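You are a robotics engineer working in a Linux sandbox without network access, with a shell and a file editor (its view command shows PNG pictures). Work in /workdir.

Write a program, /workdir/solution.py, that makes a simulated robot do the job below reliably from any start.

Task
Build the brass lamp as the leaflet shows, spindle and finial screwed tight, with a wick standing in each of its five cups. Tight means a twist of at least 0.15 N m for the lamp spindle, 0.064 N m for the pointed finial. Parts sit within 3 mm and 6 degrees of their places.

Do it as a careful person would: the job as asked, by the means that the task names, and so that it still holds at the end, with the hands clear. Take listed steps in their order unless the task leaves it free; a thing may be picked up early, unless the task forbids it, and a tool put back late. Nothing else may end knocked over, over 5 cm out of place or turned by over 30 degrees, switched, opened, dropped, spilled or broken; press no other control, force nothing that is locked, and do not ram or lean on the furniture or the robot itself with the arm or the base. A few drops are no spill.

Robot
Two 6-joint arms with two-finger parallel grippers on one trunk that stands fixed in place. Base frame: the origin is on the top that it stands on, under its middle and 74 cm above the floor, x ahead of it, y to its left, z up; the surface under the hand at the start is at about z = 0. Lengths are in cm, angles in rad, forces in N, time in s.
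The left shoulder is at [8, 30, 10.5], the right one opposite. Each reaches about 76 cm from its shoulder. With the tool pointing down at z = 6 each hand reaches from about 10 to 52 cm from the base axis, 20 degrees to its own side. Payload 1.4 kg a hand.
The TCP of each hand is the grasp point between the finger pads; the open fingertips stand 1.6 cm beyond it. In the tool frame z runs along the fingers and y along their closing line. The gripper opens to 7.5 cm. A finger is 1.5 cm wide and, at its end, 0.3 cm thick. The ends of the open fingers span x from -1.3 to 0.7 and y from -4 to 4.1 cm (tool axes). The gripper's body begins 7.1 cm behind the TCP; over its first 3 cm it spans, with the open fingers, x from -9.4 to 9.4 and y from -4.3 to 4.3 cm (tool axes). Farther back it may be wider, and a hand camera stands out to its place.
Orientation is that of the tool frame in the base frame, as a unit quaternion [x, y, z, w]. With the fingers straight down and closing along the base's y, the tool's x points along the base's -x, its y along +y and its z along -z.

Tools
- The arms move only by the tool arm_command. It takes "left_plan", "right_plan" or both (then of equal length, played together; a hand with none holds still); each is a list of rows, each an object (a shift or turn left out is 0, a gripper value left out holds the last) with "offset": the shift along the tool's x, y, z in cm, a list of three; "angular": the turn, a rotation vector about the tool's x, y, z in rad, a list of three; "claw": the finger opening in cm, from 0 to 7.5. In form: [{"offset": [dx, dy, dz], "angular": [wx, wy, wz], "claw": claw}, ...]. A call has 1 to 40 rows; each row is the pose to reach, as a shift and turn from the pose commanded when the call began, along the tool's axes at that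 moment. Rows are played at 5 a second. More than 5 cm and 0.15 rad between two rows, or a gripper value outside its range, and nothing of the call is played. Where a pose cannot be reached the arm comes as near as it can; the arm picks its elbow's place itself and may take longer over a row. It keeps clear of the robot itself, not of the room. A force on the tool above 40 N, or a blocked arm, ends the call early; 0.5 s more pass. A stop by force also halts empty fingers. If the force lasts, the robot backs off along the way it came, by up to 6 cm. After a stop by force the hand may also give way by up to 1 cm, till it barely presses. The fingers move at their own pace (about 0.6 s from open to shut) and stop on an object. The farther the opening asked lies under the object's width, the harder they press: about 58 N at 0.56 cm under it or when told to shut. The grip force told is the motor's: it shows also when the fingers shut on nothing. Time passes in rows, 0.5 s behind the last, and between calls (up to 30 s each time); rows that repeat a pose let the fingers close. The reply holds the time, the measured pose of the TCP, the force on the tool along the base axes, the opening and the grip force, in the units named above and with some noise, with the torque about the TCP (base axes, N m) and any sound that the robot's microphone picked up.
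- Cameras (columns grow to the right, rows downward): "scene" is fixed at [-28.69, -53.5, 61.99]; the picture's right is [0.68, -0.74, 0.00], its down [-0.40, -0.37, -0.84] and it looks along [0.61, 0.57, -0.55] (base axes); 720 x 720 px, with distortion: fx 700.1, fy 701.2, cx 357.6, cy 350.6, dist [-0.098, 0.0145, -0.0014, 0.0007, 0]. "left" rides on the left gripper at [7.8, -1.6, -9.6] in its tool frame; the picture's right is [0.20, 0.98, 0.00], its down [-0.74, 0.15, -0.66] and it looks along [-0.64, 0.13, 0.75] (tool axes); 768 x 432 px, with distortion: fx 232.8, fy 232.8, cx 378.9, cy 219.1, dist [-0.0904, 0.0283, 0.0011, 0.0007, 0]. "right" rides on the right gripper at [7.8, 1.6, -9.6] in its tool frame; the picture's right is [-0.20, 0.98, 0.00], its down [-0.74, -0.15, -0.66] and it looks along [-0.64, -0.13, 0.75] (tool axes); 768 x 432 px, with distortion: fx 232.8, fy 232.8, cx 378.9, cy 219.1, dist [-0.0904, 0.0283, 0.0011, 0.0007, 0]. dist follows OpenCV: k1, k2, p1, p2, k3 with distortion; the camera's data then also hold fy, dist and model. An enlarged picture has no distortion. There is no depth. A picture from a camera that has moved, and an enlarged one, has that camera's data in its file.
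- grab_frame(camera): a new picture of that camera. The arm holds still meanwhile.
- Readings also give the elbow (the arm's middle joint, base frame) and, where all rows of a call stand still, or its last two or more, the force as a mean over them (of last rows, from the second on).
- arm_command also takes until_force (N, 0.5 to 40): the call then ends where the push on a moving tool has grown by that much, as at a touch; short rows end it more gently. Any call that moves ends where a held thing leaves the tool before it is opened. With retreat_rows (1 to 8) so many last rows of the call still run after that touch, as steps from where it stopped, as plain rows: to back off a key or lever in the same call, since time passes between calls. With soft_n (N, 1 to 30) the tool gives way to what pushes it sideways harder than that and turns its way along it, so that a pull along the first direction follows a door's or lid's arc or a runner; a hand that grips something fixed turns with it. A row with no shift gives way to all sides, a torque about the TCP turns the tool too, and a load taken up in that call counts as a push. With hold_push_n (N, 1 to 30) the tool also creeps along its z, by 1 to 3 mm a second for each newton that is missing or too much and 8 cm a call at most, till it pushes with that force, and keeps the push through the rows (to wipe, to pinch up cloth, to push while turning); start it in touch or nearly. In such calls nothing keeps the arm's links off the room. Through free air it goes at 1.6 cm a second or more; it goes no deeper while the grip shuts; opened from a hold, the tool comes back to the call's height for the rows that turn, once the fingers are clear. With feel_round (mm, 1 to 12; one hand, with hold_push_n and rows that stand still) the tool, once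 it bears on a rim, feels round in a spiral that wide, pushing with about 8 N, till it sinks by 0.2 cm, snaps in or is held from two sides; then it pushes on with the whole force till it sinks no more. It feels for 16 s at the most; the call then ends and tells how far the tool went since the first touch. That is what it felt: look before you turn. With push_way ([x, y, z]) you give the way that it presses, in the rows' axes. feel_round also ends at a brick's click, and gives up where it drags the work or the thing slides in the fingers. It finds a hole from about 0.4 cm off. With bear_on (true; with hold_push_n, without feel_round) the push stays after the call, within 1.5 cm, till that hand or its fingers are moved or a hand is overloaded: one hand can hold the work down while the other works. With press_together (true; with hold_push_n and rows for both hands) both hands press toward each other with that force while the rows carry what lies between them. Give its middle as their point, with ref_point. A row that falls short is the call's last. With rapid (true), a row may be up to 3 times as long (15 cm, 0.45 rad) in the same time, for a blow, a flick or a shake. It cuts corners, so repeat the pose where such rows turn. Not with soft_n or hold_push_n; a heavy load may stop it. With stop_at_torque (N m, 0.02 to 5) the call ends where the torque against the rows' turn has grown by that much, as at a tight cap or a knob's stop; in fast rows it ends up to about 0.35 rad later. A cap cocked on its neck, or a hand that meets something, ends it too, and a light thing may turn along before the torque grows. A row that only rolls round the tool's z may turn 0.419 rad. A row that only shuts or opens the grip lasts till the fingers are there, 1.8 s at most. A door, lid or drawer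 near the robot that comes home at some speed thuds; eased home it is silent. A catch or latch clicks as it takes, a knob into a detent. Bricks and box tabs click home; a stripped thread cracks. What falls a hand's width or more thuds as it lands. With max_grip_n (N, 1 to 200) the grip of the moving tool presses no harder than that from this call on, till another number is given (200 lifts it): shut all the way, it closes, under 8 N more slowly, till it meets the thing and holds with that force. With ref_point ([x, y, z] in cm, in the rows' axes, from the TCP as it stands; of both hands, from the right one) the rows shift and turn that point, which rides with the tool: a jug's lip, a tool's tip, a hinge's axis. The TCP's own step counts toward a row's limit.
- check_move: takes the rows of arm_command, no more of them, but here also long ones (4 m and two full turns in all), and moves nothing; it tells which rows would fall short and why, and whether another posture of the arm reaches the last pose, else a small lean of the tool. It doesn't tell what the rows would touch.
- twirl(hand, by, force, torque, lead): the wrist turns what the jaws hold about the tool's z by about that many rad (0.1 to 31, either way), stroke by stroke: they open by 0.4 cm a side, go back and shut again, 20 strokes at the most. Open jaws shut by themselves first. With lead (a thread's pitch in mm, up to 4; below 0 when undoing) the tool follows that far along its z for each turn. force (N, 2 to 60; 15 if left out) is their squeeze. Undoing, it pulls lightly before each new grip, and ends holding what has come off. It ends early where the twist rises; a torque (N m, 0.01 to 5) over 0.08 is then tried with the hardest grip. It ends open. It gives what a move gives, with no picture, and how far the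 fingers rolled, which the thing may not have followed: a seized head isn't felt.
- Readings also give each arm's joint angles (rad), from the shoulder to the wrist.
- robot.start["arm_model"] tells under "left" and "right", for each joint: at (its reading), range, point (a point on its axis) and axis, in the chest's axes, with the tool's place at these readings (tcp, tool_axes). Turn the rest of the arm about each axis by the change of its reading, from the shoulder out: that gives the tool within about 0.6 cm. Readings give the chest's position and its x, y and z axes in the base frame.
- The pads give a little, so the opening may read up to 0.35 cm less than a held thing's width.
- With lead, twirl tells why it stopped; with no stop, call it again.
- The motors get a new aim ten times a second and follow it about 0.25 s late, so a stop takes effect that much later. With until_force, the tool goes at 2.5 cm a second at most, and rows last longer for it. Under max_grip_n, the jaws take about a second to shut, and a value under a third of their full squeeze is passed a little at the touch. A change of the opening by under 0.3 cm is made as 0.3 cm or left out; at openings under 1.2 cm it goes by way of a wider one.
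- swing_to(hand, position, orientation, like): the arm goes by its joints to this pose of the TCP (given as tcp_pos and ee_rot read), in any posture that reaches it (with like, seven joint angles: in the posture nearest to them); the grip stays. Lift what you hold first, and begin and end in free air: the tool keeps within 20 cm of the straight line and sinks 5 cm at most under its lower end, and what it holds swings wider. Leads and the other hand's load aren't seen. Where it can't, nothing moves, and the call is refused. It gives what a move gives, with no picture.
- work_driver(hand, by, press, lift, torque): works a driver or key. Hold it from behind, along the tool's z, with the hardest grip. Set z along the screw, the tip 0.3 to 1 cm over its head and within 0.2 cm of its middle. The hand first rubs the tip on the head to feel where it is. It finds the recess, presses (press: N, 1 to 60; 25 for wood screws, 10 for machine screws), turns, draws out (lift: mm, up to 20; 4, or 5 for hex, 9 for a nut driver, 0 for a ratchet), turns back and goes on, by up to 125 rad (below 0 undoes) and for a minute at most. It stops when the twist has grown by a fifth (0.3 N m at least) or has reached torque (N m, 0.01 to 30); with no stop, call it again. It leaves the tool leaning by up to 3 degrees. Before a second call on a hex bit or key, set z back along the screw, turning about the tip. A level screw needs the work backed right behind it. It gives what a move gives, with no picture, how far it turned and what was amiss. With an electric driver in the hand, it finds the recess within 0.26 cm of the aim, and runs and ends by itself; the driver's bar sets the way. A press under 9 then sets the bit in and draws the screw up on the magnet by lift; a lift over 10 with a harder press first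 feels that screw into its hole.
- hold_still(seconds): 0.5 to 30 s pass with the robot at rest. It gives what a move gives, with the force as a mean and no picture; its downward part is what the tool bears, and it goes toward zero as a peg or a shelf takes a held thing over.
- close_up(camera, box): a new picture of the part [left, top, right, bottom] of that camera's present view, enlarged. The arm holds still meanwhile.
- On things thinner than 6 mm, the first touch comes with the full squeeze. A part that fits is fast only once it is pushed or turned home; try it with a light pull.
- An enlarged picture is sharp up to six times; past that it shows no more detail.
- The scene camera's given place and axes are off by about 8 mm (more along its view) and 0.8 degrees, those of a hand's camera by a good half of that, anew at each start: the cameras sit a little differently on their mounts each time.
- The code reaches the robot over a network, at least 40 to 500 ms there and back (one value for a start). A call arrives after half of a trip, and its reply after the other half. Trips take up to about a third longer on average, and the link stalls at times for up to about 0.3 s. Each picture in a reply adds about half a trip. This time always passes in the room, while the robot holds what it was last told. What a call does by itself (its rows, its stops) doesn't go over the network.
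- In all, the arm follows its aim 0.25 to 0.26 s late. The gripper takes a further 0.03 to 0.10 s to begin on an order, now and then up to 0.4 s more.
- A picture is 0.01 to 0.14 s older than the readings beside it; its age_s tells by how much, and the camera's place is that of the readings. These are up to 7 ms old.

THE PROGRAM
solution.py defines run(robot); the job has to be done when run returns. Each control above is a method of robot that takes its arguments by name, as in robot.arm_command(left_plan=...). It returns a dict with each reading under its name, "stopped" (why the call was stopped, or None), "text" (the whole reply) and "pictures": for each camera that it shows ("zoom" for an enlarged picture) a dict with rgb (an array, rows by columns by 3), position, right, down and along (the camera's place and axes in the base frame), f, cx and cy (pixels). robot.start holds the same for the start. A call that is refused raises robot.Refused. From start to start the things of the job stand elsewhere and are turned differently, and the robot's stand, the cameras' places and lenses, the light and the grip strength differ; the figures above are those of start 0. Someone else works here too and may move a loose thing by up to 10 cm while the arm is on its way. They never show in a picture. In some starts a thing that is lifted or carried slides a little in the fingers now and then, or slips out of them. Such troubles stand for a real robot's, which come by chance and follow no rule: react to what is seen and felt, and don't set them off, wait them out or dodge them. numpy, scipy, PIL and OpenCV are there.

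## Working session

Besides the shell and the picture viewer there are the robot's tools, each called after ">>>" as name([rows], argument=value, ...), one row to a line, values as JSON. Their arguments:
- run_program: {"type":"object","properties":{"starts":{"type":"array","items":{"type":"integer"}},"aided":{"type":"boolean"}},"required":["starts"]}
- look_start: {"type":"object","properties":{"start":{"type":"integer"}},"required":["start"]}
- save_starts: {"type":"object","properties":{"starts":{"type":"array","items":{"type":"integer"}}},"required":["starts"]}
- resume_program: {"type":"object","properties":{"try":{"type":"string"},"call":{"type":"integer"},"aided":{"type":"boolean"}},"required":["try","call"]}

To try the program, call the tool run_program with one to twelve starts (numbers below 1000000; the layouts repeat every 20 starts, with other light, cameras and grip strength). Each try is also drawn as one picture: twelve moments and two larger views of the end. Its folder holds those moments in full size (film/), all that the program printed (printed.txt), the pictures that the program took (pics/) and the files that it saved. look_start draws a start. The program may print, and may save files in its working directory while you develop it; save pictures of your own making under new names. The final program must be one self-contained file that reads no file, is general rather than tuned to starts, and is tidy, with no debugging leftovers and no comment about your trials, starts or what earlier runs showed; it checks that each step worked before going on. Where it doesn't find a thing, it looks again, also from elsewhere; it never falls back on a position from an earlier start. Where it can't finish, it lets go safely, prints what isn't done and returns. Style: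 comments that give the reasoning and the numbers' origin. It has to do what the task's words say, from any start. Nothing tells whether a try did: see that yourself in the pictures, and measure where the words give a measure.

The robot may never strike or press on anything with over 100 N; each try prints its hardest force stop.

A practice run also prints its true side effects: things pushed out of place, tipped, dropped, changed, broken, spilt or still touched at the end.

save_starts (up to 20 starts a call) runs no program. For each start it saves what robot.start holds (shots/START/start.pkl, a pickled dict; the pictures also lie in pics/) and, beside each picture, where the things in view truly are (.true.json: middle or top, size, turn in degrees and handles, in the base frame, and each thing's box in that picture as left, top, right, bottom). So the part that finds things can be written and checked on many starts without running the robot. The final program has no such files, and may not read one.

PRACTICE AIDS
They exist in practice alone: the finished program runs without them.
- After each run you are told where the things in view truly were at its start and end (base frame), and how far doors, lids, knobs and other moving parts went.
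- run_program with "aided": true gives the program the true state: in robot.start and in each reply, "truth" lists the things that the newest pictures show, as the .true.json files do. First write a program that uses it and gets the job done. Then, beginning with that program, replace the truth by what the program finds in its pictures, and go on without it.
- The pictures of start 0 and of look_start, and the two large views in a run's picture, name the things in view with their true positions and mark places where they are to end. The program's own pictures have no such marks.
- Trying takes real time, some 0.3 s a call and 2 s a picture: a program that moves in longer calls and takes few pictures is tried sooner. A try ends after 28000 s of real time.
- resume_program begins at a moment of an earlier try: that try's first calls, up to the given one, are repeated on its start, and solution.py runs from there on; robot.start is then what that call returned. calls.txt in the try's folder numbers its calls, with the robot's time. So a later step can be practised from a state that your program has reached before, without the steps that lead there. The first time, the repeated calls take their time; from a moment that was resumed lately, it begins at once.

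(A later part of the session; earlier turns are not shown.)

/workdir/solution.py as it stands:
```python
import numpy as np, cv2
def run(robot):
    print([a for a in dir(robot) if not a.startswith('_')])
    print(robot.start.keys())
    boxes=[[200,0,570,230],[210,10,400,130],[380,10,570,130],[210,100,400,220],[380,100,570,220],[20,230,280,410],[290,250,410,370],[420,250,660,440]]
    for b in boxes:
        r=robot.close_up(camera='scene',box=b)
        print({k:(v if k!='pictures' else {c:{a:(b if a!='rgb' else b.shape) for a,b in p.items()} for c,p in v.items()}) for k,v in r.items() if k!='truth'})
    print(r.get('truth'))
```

>>> run_program(starts=[3], aided=true)

```text
start 3: the program ran to its end; ended at 2 s after 8 calls; force stops 0; side effects: none; picture: runs/003_start3/film.png
truly, at the start (base frame, cm): lamp foot middle [33.3, 1.9, 9.2], turned 37.0 degrees; drip dish middle [33.8, 34.3, 1.2], turned -88.0 degrees; bell piece middle [24.4, 19.5, 1.5], turned -88.0 degrees; vase piece middle [36.4, 19.5, 2.0], turned -88.0 degrees; fluted ball middle [23.0, 35.5, 1.4], turned -88.0 degrees; wide ring middle [23.9, 27.5, 1.0], turned -88.0 degrees; lotus piece middle [31.7, 24.6, 1.5], turned -88.0 degrees; five-cup oil dish middle [35.5, -30.3, 1.1], turned -86.0 degrees; ghee wick middle [23.6, -15.4, 1.9], turned 94.0 degrees; ghee wick middle [24.0, -20.3, 1.9], turned 94.0 degrees; ghee wick middle [24.4, -25.3, 1.9], turned 94.0 degrees; ghee wick middle [24.8, -30.3, 1.9], turned 94.0 degrees; ghee wick middle [25.2, -35.3, 1.9], turned 94.0 degrees; lamp spindle middle [37.4, -15.8, 2.6], turned 94.0 degrees; pointed finial middle [30.9, -16.3, 2.4], turned 94.0 degrees; red tray middle [31.6, -24.8, 0.6], turned -86.0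 degrees
truly, at the end (base frame, cm): lamp foot middle [33.3, 1.9, 9.2], turned 37.0 degrees; drip dish middle [33.8, 34.3, 1.2], turned -88.0 degrees; bell piece middle [24.4, 19.5, 1.5], turned -88.0 degrees; vase piece middle [36.4, 19.5, 2.0], turned -88.0 degrees; fluted ball middle [23.0, 35.5, 1.4], turned -88.0 degrees; wide ring middle [23.9, 27.5, 1.0], turned -88.0 degrees; lotus piece middle [31.7, 24.6, 1.5], turned -88.0 degrees; five-cup oil dish middle [35.5, -30.3, 1.1], turned -86.0 degrees; ghee wick middle [23.6, -15.4, 1.9], turned 94.0 degrees; ghee wick middle [24.0, -20.3, 1.9], turned 94.0 degrees; ghee wick middle [24.4, -25.3, 1.9], turned 94.0 degrees; ghee wick middle [24.8, -30.3, 1.9], turned 94.0 degrees; ghee wick middle [25.2, -35.3, 1.9], turned 94.0 degrees; lamp spindle middle [37.4, -15.8, 2.6], turned 94.0 degrees; pointed finial middle [30.9, -16.3, 2.4], turned 94.0 degrees; red tray middle [31.6, -24.8, 0.6], turned -86.0 degrees
, 720, 3)}}}
{'stopped': None, 'text': '2.94 times; it has an f, cx and cy of its own', '2.94 times; it has an f, cx and cy of its own': '', 'pictures': {'zoom': {'position': array([  6.2 ,  -3.21, 105.86]), 'right': array([ 0.1057, -0.9944,  0.    ]), 'down': array([-0.9762, -0.1038, -0.1904]), 'along': array([ 0.1894,  0.0201, -0.9817]), 'f': 2211.6, 'cx': -183.4, 'cy': 376.1, 'age_s': 0.084, 'rgb': (720, 720, 3)}}}
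[{'name': 'lamp foot', 'centre': [33.3, 1.9, 9.2], 'size': [11.2, 11.2, 18.4], 'yaw': 37.0, 'tilt': 0, 'foot_top_z': [0.0, 18.4]}, {'name': 'drip dish', 'centre': [33.8, 34.3, 1.2], 'size': [9.9, 9.9, 1.6], 'yaw': -88.0, 'tilt': 0, 'foot_top_z': [0.4, 2.0]}, {'name': 'bell piece', 'centre': [24.4, 19.5, 1.5], 'size': [4.4, 4.4, 2.2], 'yaw': -88.0, 'tilt': 0, 'foot_top_z': [0.4, 2.6]}, {'name': 'vase piece', 'centre': [36.4, 19.5, 2.0], 'size': [3.3, 3.3, 3.2], 'yaw': -88.0, 'tilt': 0, 'foot_top_z': [0.4, 3.6]}, {'name': 'fluted ball', 'centre': [23.0, 35.5, 1.4], 'size': [3.2, 3.2, 2.0], 'yaw': -88.0, 'tilt': 0, 'foot_top_z': [0.4, 2.4]}, {'name': 'wide ring', 'centre': [23.9, 27.5, 1.0], 'size': [5.0, 5.0, 1.2], 'yaw': -88.0, 'tilt': 0, 'foot_top_z': [0.4, 1.6]}, {'name': 'lotus piece', 'centre': [31.7, 24.6, 1.5], 'size': [4.2, 4.2, 2.2], 'yaw': -88.0, 'tilt': 0, 'foot_top_z': [0.4, 2.6]}, {'name': 'five-cup oil dish', 'centre': [35.5, -30.3, 1.1], 'size': [12.6, 12.1, 1.4], 'yaw': -86.0, 'tilt': 0, 'foot_top_z': [0.4, 1.8]}, {'name': 'ghee wick', 'centre': [23.6, -15.4, 1.9], 'size': [1.6, 1.6, 3.0], 'yaw': 94.0, 'tilt': 0, 'foot_top_z': [0.4, 3.4]}, {'name': 'ghee wick', 'centre': [24.0, -20.3, 1.9], 'size': [1.6, 1.6, 3.0], 'yaw': 94.0, 'tilt': 0, 'foot_top_z': [0.4, 3.4]}, {'name': 'ghee wick', 'centre': [24.4, -25.3, 1.9], 'size': [1.6, 1.6, 3.0], 'yaw': 94.0, 'tilt': 0, 'foot_top_z': [0.4, 3.4]}, {'name': 'ghee wick', 'centre': [24.8, -30.3, 1.9], 'size': [1.6, 1.6, 3.0], 'yaw': 94.0, 'tilt': 0, 'foot_top_z': [0.4, 3.4]}, {'name': 'ghee wick', 'centre': [25.2, -35.3, 1.9], 'size': [1.6, 1.6, 3.0], 'yaw': 94.0, 'tilt': 0, 'foot_top_z': [0.4, 3.4]}, {'name': 'lamp spindle', 'centre': [37.4, -15.8, 2.6], 'size': [2.5, 2.5, 4.3], 'yaw': 94.0, 'tilt': 0, 'foot_top_z':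 [0.4, 4.7]}, {'name': 'pointed finial', 'centre': [30.9, -16.3, 2.4], 'size': [2.5, 2.5, 4.0], 'yaw': 94.0, 'tilt': 0, 'foot_top_z': [0.4, 4.4]}, {'name': 'red tray', 'centre': [31.6, -24.8, 0.6], 'size': [27.0, 22.0, 1.2], 'yaw': -86.0, 'tilt': 0, 'foot_top_z': [0.0, 1.2]}]
```

```bash
cd /workdir; ls -R runs/003_start3; cat runs/003_start3/calls.txt; head -c 1200 runs/003_start3/printed.txt; cd runs/003_start3/pics; python3 -c "
import cv2,glob
f=sorted(glob.glob('*zoom*.png'));print(f)
im=[cv2.imread(x) for x in f];print([i.shape for i in im])
import numpy as np
cv2.imwrite('/tmp/m.png',np.vstack([np.hstack(im[1:3]),np.hstack(im[3:5])]))
cv2.imwrite('/tmp/m2.png',np.vstack([np.hstack([im[0],im[5]]),np.hstack(im[6:8])]))
"
```

```text
runs/003_start3:
calls.txt
film
film.png
pics
printed.txt
solution.py

runs/003_start3/film:
00_0s.png
01_0s.png
02_0s.png
03_0s.png
04_0s.png
05_0s.png
06_2s.png
07_2s.png
08_2s.png
09_2s.png
10_2s.png
11_2s.png

runs/003_start3/pics:
000_left.json
000_left.png
000_right.json
000_right.png
000_scene.json
000_scene.png
001_zoom.json
001_zoom.png
002_zoom.json
002_zoom.png
003_zoom.json
003_zoom.png
004_zoom.json
004_zoom.png
005_zoom.json
005_zoom.png
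006_zoom.json
006_zoom.png
007_zoom.json
007_zoom.png
008_zoom.json
008_zoom.png
1 0.1 s close_up
2 0.4 s close_up
3 0.7 s close_up
4 1.1 s close_up
5 1.4 s close_up
6 1.6 s close_up
7 2.0 s close_up
8 2.3 s close_up
['Refused', 'start']
dict_keys(['stopped', 'text', 'time', 'left_tcp_pos', 'left_ee_rot', 'left_force', 'left_wrist_torque', 'left_finger_gap', 'left_grasp_force', 'left_joint angles', 'left_elbow', 'right_tcp_pos', 'right_ee_rot', 'right_force', 'right_wrist_torque', 'right_finger_gap', 'right_grasp_force', 'right_joint angles', 'right_elbow', 'chest position', 'chest axes', 'truth', 'pictures', 'arm_model'])
{'stopped': None, 'text': '1.89 times; it has an f, cx and cy of its own', '1.89 times; it has an f, cx and cy of its own': '', 'pictures': {'zoom': {'position': array([  6.2 ,  -3.21, 105.86]), 'right': array([ 0.1057, -0.9944,  0.    ]), 'down': array([-0.9762, -0.1038, -0.1904]), 'along': array([ 0.1894,  0.0201, -0.9817]), 'f': 1426.9, 'cx': 306.4, 'cy': 739.8, 'age_s': 0.096, 'rgb': (720, 720, 3)}}}
{'stopped': None, 'text': '3.70 times; it has an f, cx and cy of its own', '3.70 times; it has an f, cx and cy of its own': '', 'pictures': {'zoom': {'position': array([  6.2 ,  -3.21, 105.86]), 'right': array([ 0.1057, -0.9944,  0.    ]), 'down': array([-0.9762, -0.1038, -0.1904]), 'along': array([ 0.1894,  0.0201, -0.9817]), 'f': 2789.8, 'cx': 560.1, 'cy': 1415.1, 'age_s': ['001_zoom.png', '002_zoom.png', '003_zoom.png', '004_zoom.png', '005_zoom.png', '006_zoom.png', '007_zoom.png', '008_zoom.png']
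[(720, 720, 3), (720, 720, 3), (720, 720, 3), (720, 720, 3), (720, 720, 3), (720, 720, 3), (720, 720, 3), (720, 720, 3)]
```

View /tmp/m.png

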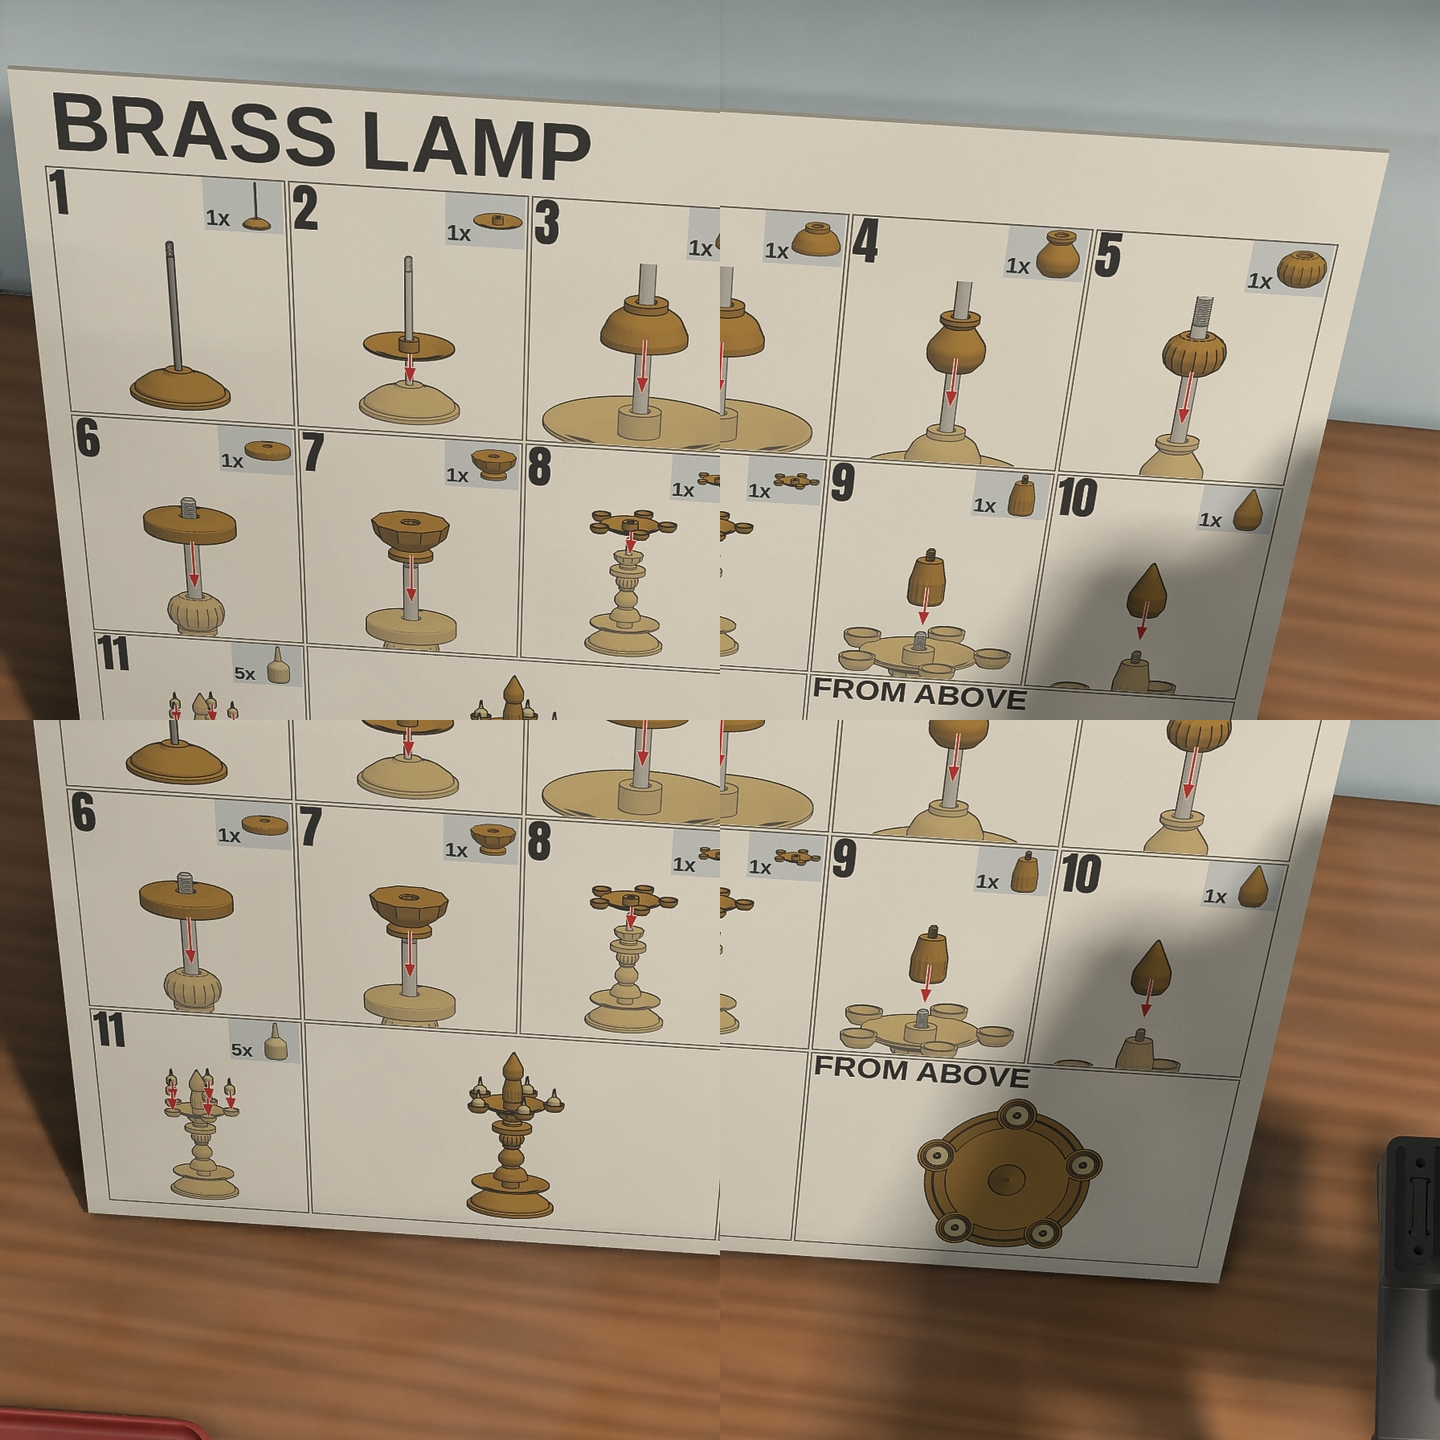

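View /tmp/m2.png

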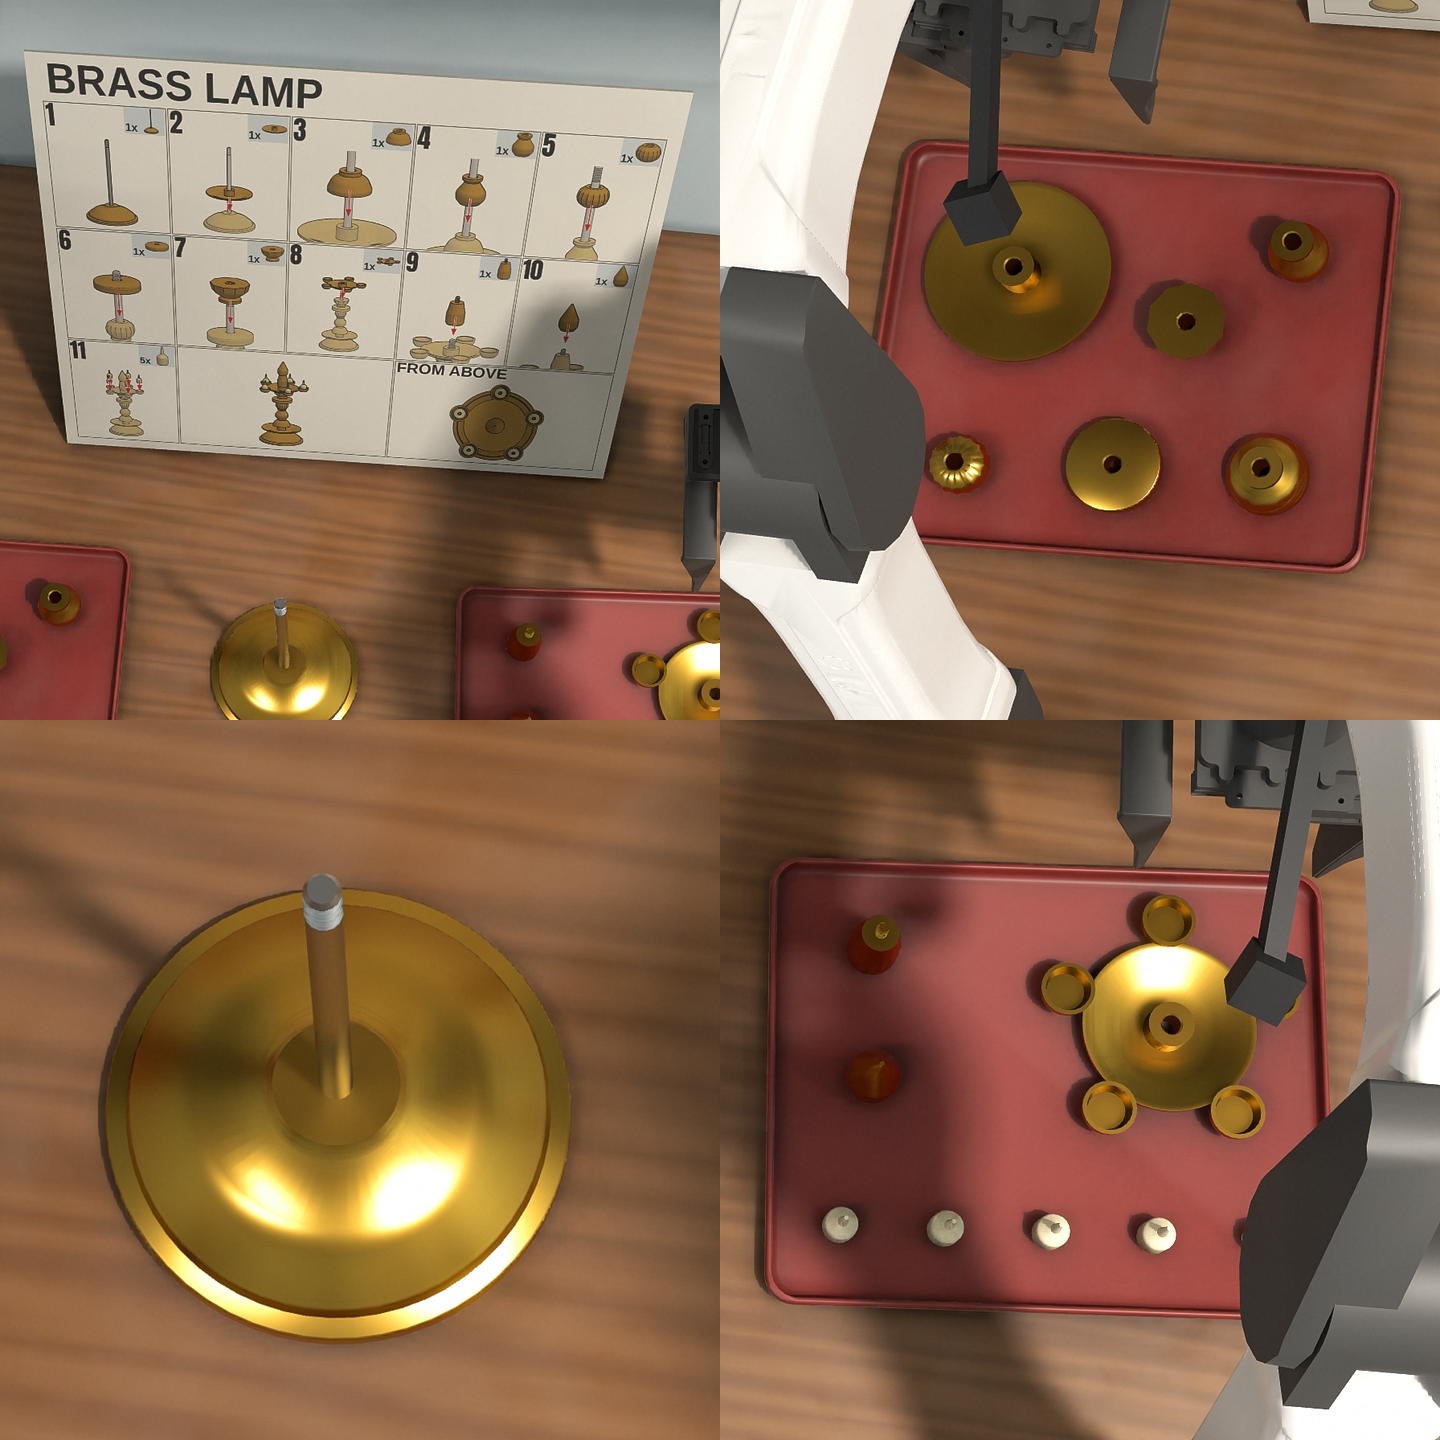

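```bash
mkdir -p /workdir/dev; cd /workdir/dev; cat > kin0.py <<'E'
import numpy as np, pickle
from scipy.spatial.transform import Rotation as Rot
from scipy.optimize import least_squares
d=pickle.load(open('/workdir/shots/0/start.pkl','rb'))
M=d['arm_model']; chest=np.array(d['chest position'])
def fk(side,q):
    m=M[side]; R=np.eye(3); t=np.zeros(3)
    for i in range(7):
        if i==2: continue
        a=np.array(m['axis'][i]); p=np.array(m['point'][i])
        Ri=Rot.from_rotvec(a/np.linalg.norm(a)*(q[i]-m['at'][i])).as_matrix()
        t=t+R@(p-Ri@p); R=R@Ri
    return R@np.array(m['tcp'])+t+chest, R@np.array(m['tool_axes']).T
def tool(az,tilt,roll=0):
    R0=np.diag([-1.,1,-1])
    return (Rot.from_euler('z',az)*Rot.from_euler('y',-tilt)).as_matrix()@R0@Rot.from_euler('z',roll).as_matrix()
idx=[0,1,3,4,5,6]
def ik(side,p,R,q0=None):
    m=M[side]; q=np.array(m['at']) if q0 is None else q0.copy(); rg=np.array(m['range'])[idx]
    def f(x):
        q[idx]=x; pp,RR=fk(side,q); return np.r_[pp-p,20*Rot.from_matrix(RR@R.T).as_rotvec()]
    s=least_squares(f,np.clip(q[idx],rg[:,0]+1e-3,rg[:,1]-1e-3),bounds=(rg[:,0],rg[:,1])); q[idx]=s.x
    return q,np.linalg.norm(s.fun)
if __name__=='__main__':
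    for side,sy in(('right',-30),):
      for lamp in [(21,-3),(30,2),(37,7.5),(35,12),(24,12),(37,-3.4)]:
        az=np.arctan2(lamp[1]-sy,lamp[0]-6)
        out=[]
        for z in (17,19,21,23,25,27):
            for t in range(0,90,2):
                q,e=ik(side,np.r_[lamp,z],tool(az,np.radians(t)))
                if e<0.02: break
            out.append(t)
        print(side,lamp,round(np.hypot(lamp[0]-6,lamp[1]-sy),1),'min tilt',out)
        for tilt in (25,35,45,60,90):
            ok=[a for a in range(-120,121,10) if ik(side,np.r_[lamp,20],tool(az+np.radians(a),np.radians(tilt)))[1]<0.02]
            print('    tilt',tilt,'az range',(ok[0],ok[-1],len(ok)) if ok else None)
E
python3 kin0.py
```

```text
right (21, -3) 30.9 min tilt [2, 6, 10, 14, 20, 24]
    tilt 25 az range (-70, 70, 15)
    tilt 35 az range (-70, 70, 15)
    tilt 45 az range (-70, 70, 15)
    tilt 60 az range (-70, 70, 15)
    tilt 90 az range (-50, 50, 11)
right (30, 2) 40.0 min tilt [10, 14, 18, 20, 24, 28]
    tilt 25 az range (-50, 50, 11)
    tilt 35 az range (-60, 60, 13)
    tilt 45 az range (-70, 70, 15)
    tilt 60 az range (-70, 70, 15)
    tilt 90 az range (-60, 60, 13)
right (37, 7.5) 48.7 min tilt [24, 26, 30, 32, 36, 40]
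    tilt 25 az range None
    tilt 35 az range (-40, 40, 9)
    tilt 45 az range (-60, 60, 13)
    tilt 60 az range (-60, 60, 13)
    tilt 90 az range (-60, 60, 13)
right (35, 12) 51.0 min tilt [28, 30, 34, 38, 40, 44]
    tilt 25 az range None
    tilt 35 az range (-30, 30, 7)
    tilt 45 az range (-50, 50, 11)
    tilt 60 az range (-60, 60, 13)
    tilt 90 az range (-60, 60, 13)
right (24, 12) 45.7 min tilt [18, 22, 24, 28, 32, 34]
    tilt 25 az range (-30, 30, 7)
    tilt 35 az range (-50, 50, 11)
    tilt 45 az range (-60, 60, 13)
    tilt 60 az range (-70, 70, 15)
    tilt 90 az range (-60, 60, 13)
right (37, -3.4) 40.8 min tilt [12, 14, 18, 22, 26, 30]
    tilt 25 az range (-50, 50, 11)
    tilt 35 az range (-60, 60, 13)
    tilt 45 az range (-70, 70, 15)
    tilt 60 az range (-70, 70, 15)
    tilt 90 az range (-60, 60, 13)
```

View /workdir/runs/003_start3/film.png

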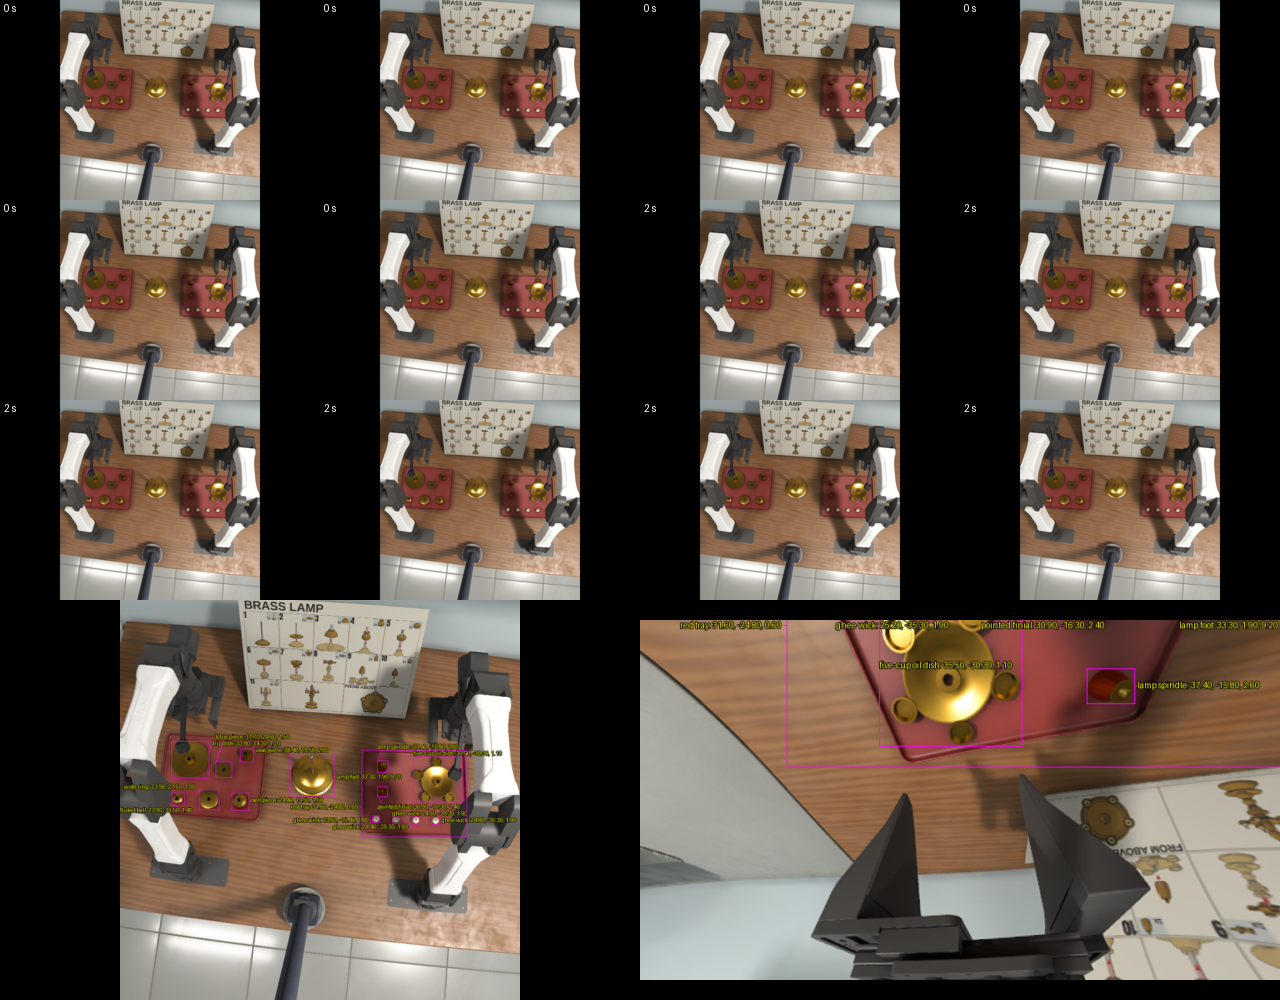

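```bash
cd /workdir; cat > dev/lib0.py <<'E'
import numpy as np, cv2, pickle, time
from scipy.spatial.transform import Rotation as Rot
np.set_printoptions(precision=3,suppress=True,linewidth=160)
def tool(az,tilt,roll=0):
    az,tilt,roll=np.radians([az,tilt,roll])
    return (Rot.from_euler('z',az)*Rot.from_euler('y',-tilt)).as_matrix()@np.diag([-1.,1,-1])@Rot.from_euler('z',roll).as_matrix()
class Bot:
    def __init__(s,robot):
        s.r=robot; s.last=robot.start; s.cmd={}; s.log=[]
    def pose(s,h):
        return np.array(s.last[h+'_tcp_pos']),Rot.from_quat(s.last[h+'_ee_rot']).as_matrix()
    def call(s,name,**k):
        r=getattr(s.r,name)(**k)
        if 'left_tcp_pos' in r: s.last=r
        s.log.append((name,k,{a:b for a,b in r.items() if a!='pictures'},{c:{a:b for a,b in p.items() if a!='rgb'} for c,p in r.get('pictures',{}).items()}))
        if r['stopped']: print('STOP',name,r['stopped'])
        return r
    def swing(s,h,p,R):
        s.cmd[h]=(np.array(p,float),R)
        return s.call('swing_to',hand=h,position=[float(v) for v in p],orientation=Rot.from_matrix(R).as_quat().tolist())
    def go(s,h,p,R=None,claw=None,step=3.0,hold=0,**k):
        p0,R0=s.cmd[h]; R=R0 if R is None else R; p=np.array(p,float)
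        d=R0.T@(p-p0); w=Rot.from_matrix(R0.T@R).as_rotvec()
        n=int(max(1,np.ceil(np.linalg.norm(d)/step),np.ceil(np.linalg.norm(w)/0.12)))
        rows=[dict(offset=(d*min(1,(i+1)/n)).tolist(),angular=(w*min(1,(i+1)/n)).tolist()) for i in range(n+hold)]
        if claw is not None:
            for r in rows: r['claw']=claw
        s.cmd[h]=(p,R)
        return s.call('arm_command',**{h+'_plan':rows},**k)
    def show(s,h,tag=''):
        p,R=s.pose(h); pc,Rc=s.cmd[h]
        print(tag,'t',s.last['time'],'cmd',pc,'err',p-pc,'rot',np.degrees(Rot.from_matrix(R@Rc.T).as_rotvec()).round(2),'F',s.last[h+'_force'],'q',s.last[h+'_joint angles'],'gap',s.last[h+'_finger_gap'])
    def save(s):
        pickle.dump(s.log,open('log.pkl','wb'))
E
cat > dev/e1.py <<'E'
def run(robot):
    b=Bot(robot)
    b.swing('left',[30,30,20],tool(0,35)); b.show('left')
    b.swing('right',[30,-30,20],tool(0,35)); b.show('right')
    r=b.swing('left',[33,4,27],tool(-45,40)); b.show('left'); print(r['text']); print(list(r['pictures']))
    r=b.go('left',[33,4,27]); b.show('left'); print(r['text']); print(list(r['pictures']))
    r=b.call('hold_still',seconds=2); b.show('left')
    for ax in range(3):
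        for sg in (1,-1):
            for i in range(8):
                p=b.cmd['left'][0].copy(); p[ax]+=0.15*sg
                b.go('left',p); b.show('left',f'ax{ax}')
    b.swing('right',[27,-8,30],tool(45,35)); b.show('right')
    r=b.call('grab_frame',camera='right'); print(r['text'])
    b.call('grab_frame',camera='left')
    b.call('grab_frame',camera='scene')
    b.save()
E
cat dev/lib0.py dev/e1.py > solution.py
```

```text
(no output)
```

>>> run_program(starts=[3])

```text
start 3: the program ran to its end; ended at 54 s after 57 calls; force stops 0; side effects: none; picture: runs/004_start3/film.png
truly, at the start (base frame, cm): lamp foot middle [33.3, 1.9, 9.2], turned 37.0 degrees; drip dish middle [33.8, 34.3, 1.2], turned -88.0 degrees; bell piece middle [24.4, 19.5, 1.5], turned -88.0 degrees; vase piece middle [36.4, 19.5, 2.0], turned -88.0 degrees; fluted ball middle [23.0, 35.5, 1.4], turned -88.0 degrees; wide ring middle [23.9, 27.5, 1.0], turned -88.0 degrees; lotus piece middle [31.7, 24.6, 1.5], turned -88.0 degrees; five-cup oil dish middle [35.5, -30.3, 1.1], turned -86.0 degrees; ghee wick middle [23.6, -15.4, 1.9], turned 94.0 degrees; ghee wick middle [24.0, -20.3, 1.9], turned 94.0 degrees; ghee wick middle [24.4, -25.3, 1.9], turned 94.0 degrees; ghee wick middle [24.8, -30.3, 1.9], turned 94.0 degrees; ghee wick middle [25.2, -35.3, 1.9], turned 94.0 degrees; lamp spindle middle [37.4, -15.8, 2.6], turned 94.0 degrees; pointed finial middle [30.9, -16.3, 2.4], turned 94.0 degrees; red tray middle [31.6, -24.8, 0.6], turned -86.0 degrees
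truly, at the end (base frame, cm): lamp foot middle [33.3, 1.9, 9.2], turned 37.0 degrees; drip dish middle [33.8, 34.3, 1.2], turned -88.0 degrees; bell piece middle [24.4, 19.5, 1.5], turned -88.0 degrees; vase piece middle [36.4, 19.5, 2.0], turned -88.0 degrees; fluted ball middle [23.0, 35.5, 1.4], turned -88.0 degrees; wide ring middle [23.9, 27.5, 1.0], turned -88.0 degrees; lotus piece middle [31.7, 24.6, 1.5], turned -88.0 degrees; five-cup oil dish middle [35.5, -30.3, 1.1], turned -86.0 degrees; ghee wick middle [23.6, -15.4, 1.9], turned 94.0 degrees; ghee wick middle [24.0, -20.3, 1.9], turned 94.0 degrees; ghee wick middle [24.4, -25.3, 1.9], turned 94.0 degrees; ghee wick middle [24.8, -30.3, 1.9], turned 94.0 degrees; ghee wick middle [25.2, -35.3, 1.9], turned 94.0 degrees; lamp spindle middle [37.4, -15.8, 2.6], turned 94.0 degrees; pointed finial middle [30.9, -16.3, 2.4], turned 94.0 degrees; lamp leaflet middle [60.4, 0.4, 13.3], turned -88.0 degrees
0.1  -0.18  0.09] rot [-0.44 -0.46 -0.8 ] F [-0.6, 1.9, -1.8] q [0.759, 0.038, 0.0, 1.295, 1.1, 1.546, -0.03] gap 7.5
ax2 t 39.5 cmd [33.    4.   27.45] err [ 0.04 -0.13  0.06] rot [-0.44 -0.46 -0.8 ] F [-1.8, 0.8, -2.2] q [0.759, 0.038, 0.0, 1.288, 1.108, 1.545, -0.03] gap 7.5
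ax2 t 40.4 cmd [33.   4.  27.6] err [ 0.1  -0.13  0.09] rot [-0.44 -0.46 -0.8 ] F [-1.2, 1.3, -1.9] q [0.759, 0.044, 0.0, 1.274, 1.115, 1.545, -0.03] gap 7.5
ax2 t 41.3 cmd [33.    4.   27.75] err [ 0.15 -0.17  0.13] rot [-0.52 -0.55 -0.68] F [-1.1, 2.0, -1.5] q [0.759, 0.049, 0.0, 1.262, 1.122, 1.545, -0.03] gap 7.5
ax2 t 42.2 cmd [33.   4.  27.9] err [ 0.11 -0.14  0.13] rot [-0.44 -0.46 -0.8 ] F [-0.9, 1.7, -2.0] q [0.759, 0.049, 0.0, 1.255, 1.129, 1.545, -0.03] gap 7.5
ax2 t 43.1 cmd [33.    4.   28.05] err [ 0.16 -0.19  0.11] rot [-0.48 -0.45 -0.7 ] F [-0.5, 1.0, -2.8] q [0.759, 0.056, 0.0, 1.243, 1.136, 1.545, -0.03] gap 7.5
ax2 t 44.1 cmd [33.   4.  28.2] err [ 0.08 -0.21  0.06] rot [-0.44 -0.46 -0.8 ] F [-0.8, 1.4, -1.0] q [0.761, 0.058, 0.0, 1.234, 1.143, 1.546, -0.028] gap 7.5
ax2 t 45.0 cmd [33.    4.   28.05] err [ 0.04 -0.13  0.04] rot [-0.16 -0.07 -0.78] F [1.2, -0.6, 1.1] q [0.759, 0.058, 0.0, 1.239, 1.145, 1.545, -0.028] gap 7.5
ax2 t 45.9 cmd [33.   4.  27.9] err [-0.02 -0.07 -0.12] rot [ 0.09  0.26 -0.71] F [1.3, -1.5, 1.1] q [0.761, 0.058, 0.0, 1.248, 1.145, 1.546, -0.028] gap 7.5
ax2 t 46.8 cmd [33.    4.   27.75] err [ 0.   -0.06 -0.1 ] rot [ 0.31  0.4  -0.8 ] F [1.5, -0.8, 0.7] q [0.761, 0.058, 0.0, 1.251, 1.143, 1.546, -0.028] gap 7.5
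ax2 t 47.6 cmd [33.   4.  27.6] err [-0.15  0.08 -0.2 ] rot [ 0.47  0.61 -0.65] F [1.0, -0.4, 1.6] q [0.759, 0.051, 0.0, 1.267, 1.14, 1.546, -0.028] gap 7.5
ax2 t 48.5 cmd [33.    4.   27.45] err [-0.14  0.08 -0.14] rot [ 0.47  0.61 -0.65] F [0.9, -0.8, 2.4] q [0.759, 0.049, 0.0, 1.274, 1.134, 1.546, -0.028] gap 7.5
ax2 t 49.4 cmd [33.   4.  27.3] err [-0.19  0.1  -0.23] rot [ 0.51  0.6  -0.75] F [0.4, -1.0, 2.2] q [0.761, 0.044, 0.0, 1.29, 1.126, 1.546, -0.028] gap 7.5
ax2 t 50.3 cmd [33.    4.   27.15] err [-0.12  0.07 -0.11] rot [ 0.43  0.51 -0.64] F [0.4, 0.0, 1.7] q [0.759, 0.044, 0.0, 1.293, 1.121, 1.546, -0.028] gap 7.5
ax2 t 51.2 cmd [33.  4. 27.] err [-0.11  0.05 -0.21] rot [ 0.47  0.61 -0.65] F [1.1, -2.5, 1.2] q [0.759, 0.04, 0.0, 1.306, 1.114, 1.546, -0.028] gap 7.5
 t 52.6 cmd [27. -8. 30.] err [0.37 0.45 0.25] rot [ 1.29 -1.13  0.65] F [-0.1, -1.4, -1.9] q [0.81, -0.07, 0.0, 1.229, 1.344, 1.576, 0.012] gap 7.5
taken
```

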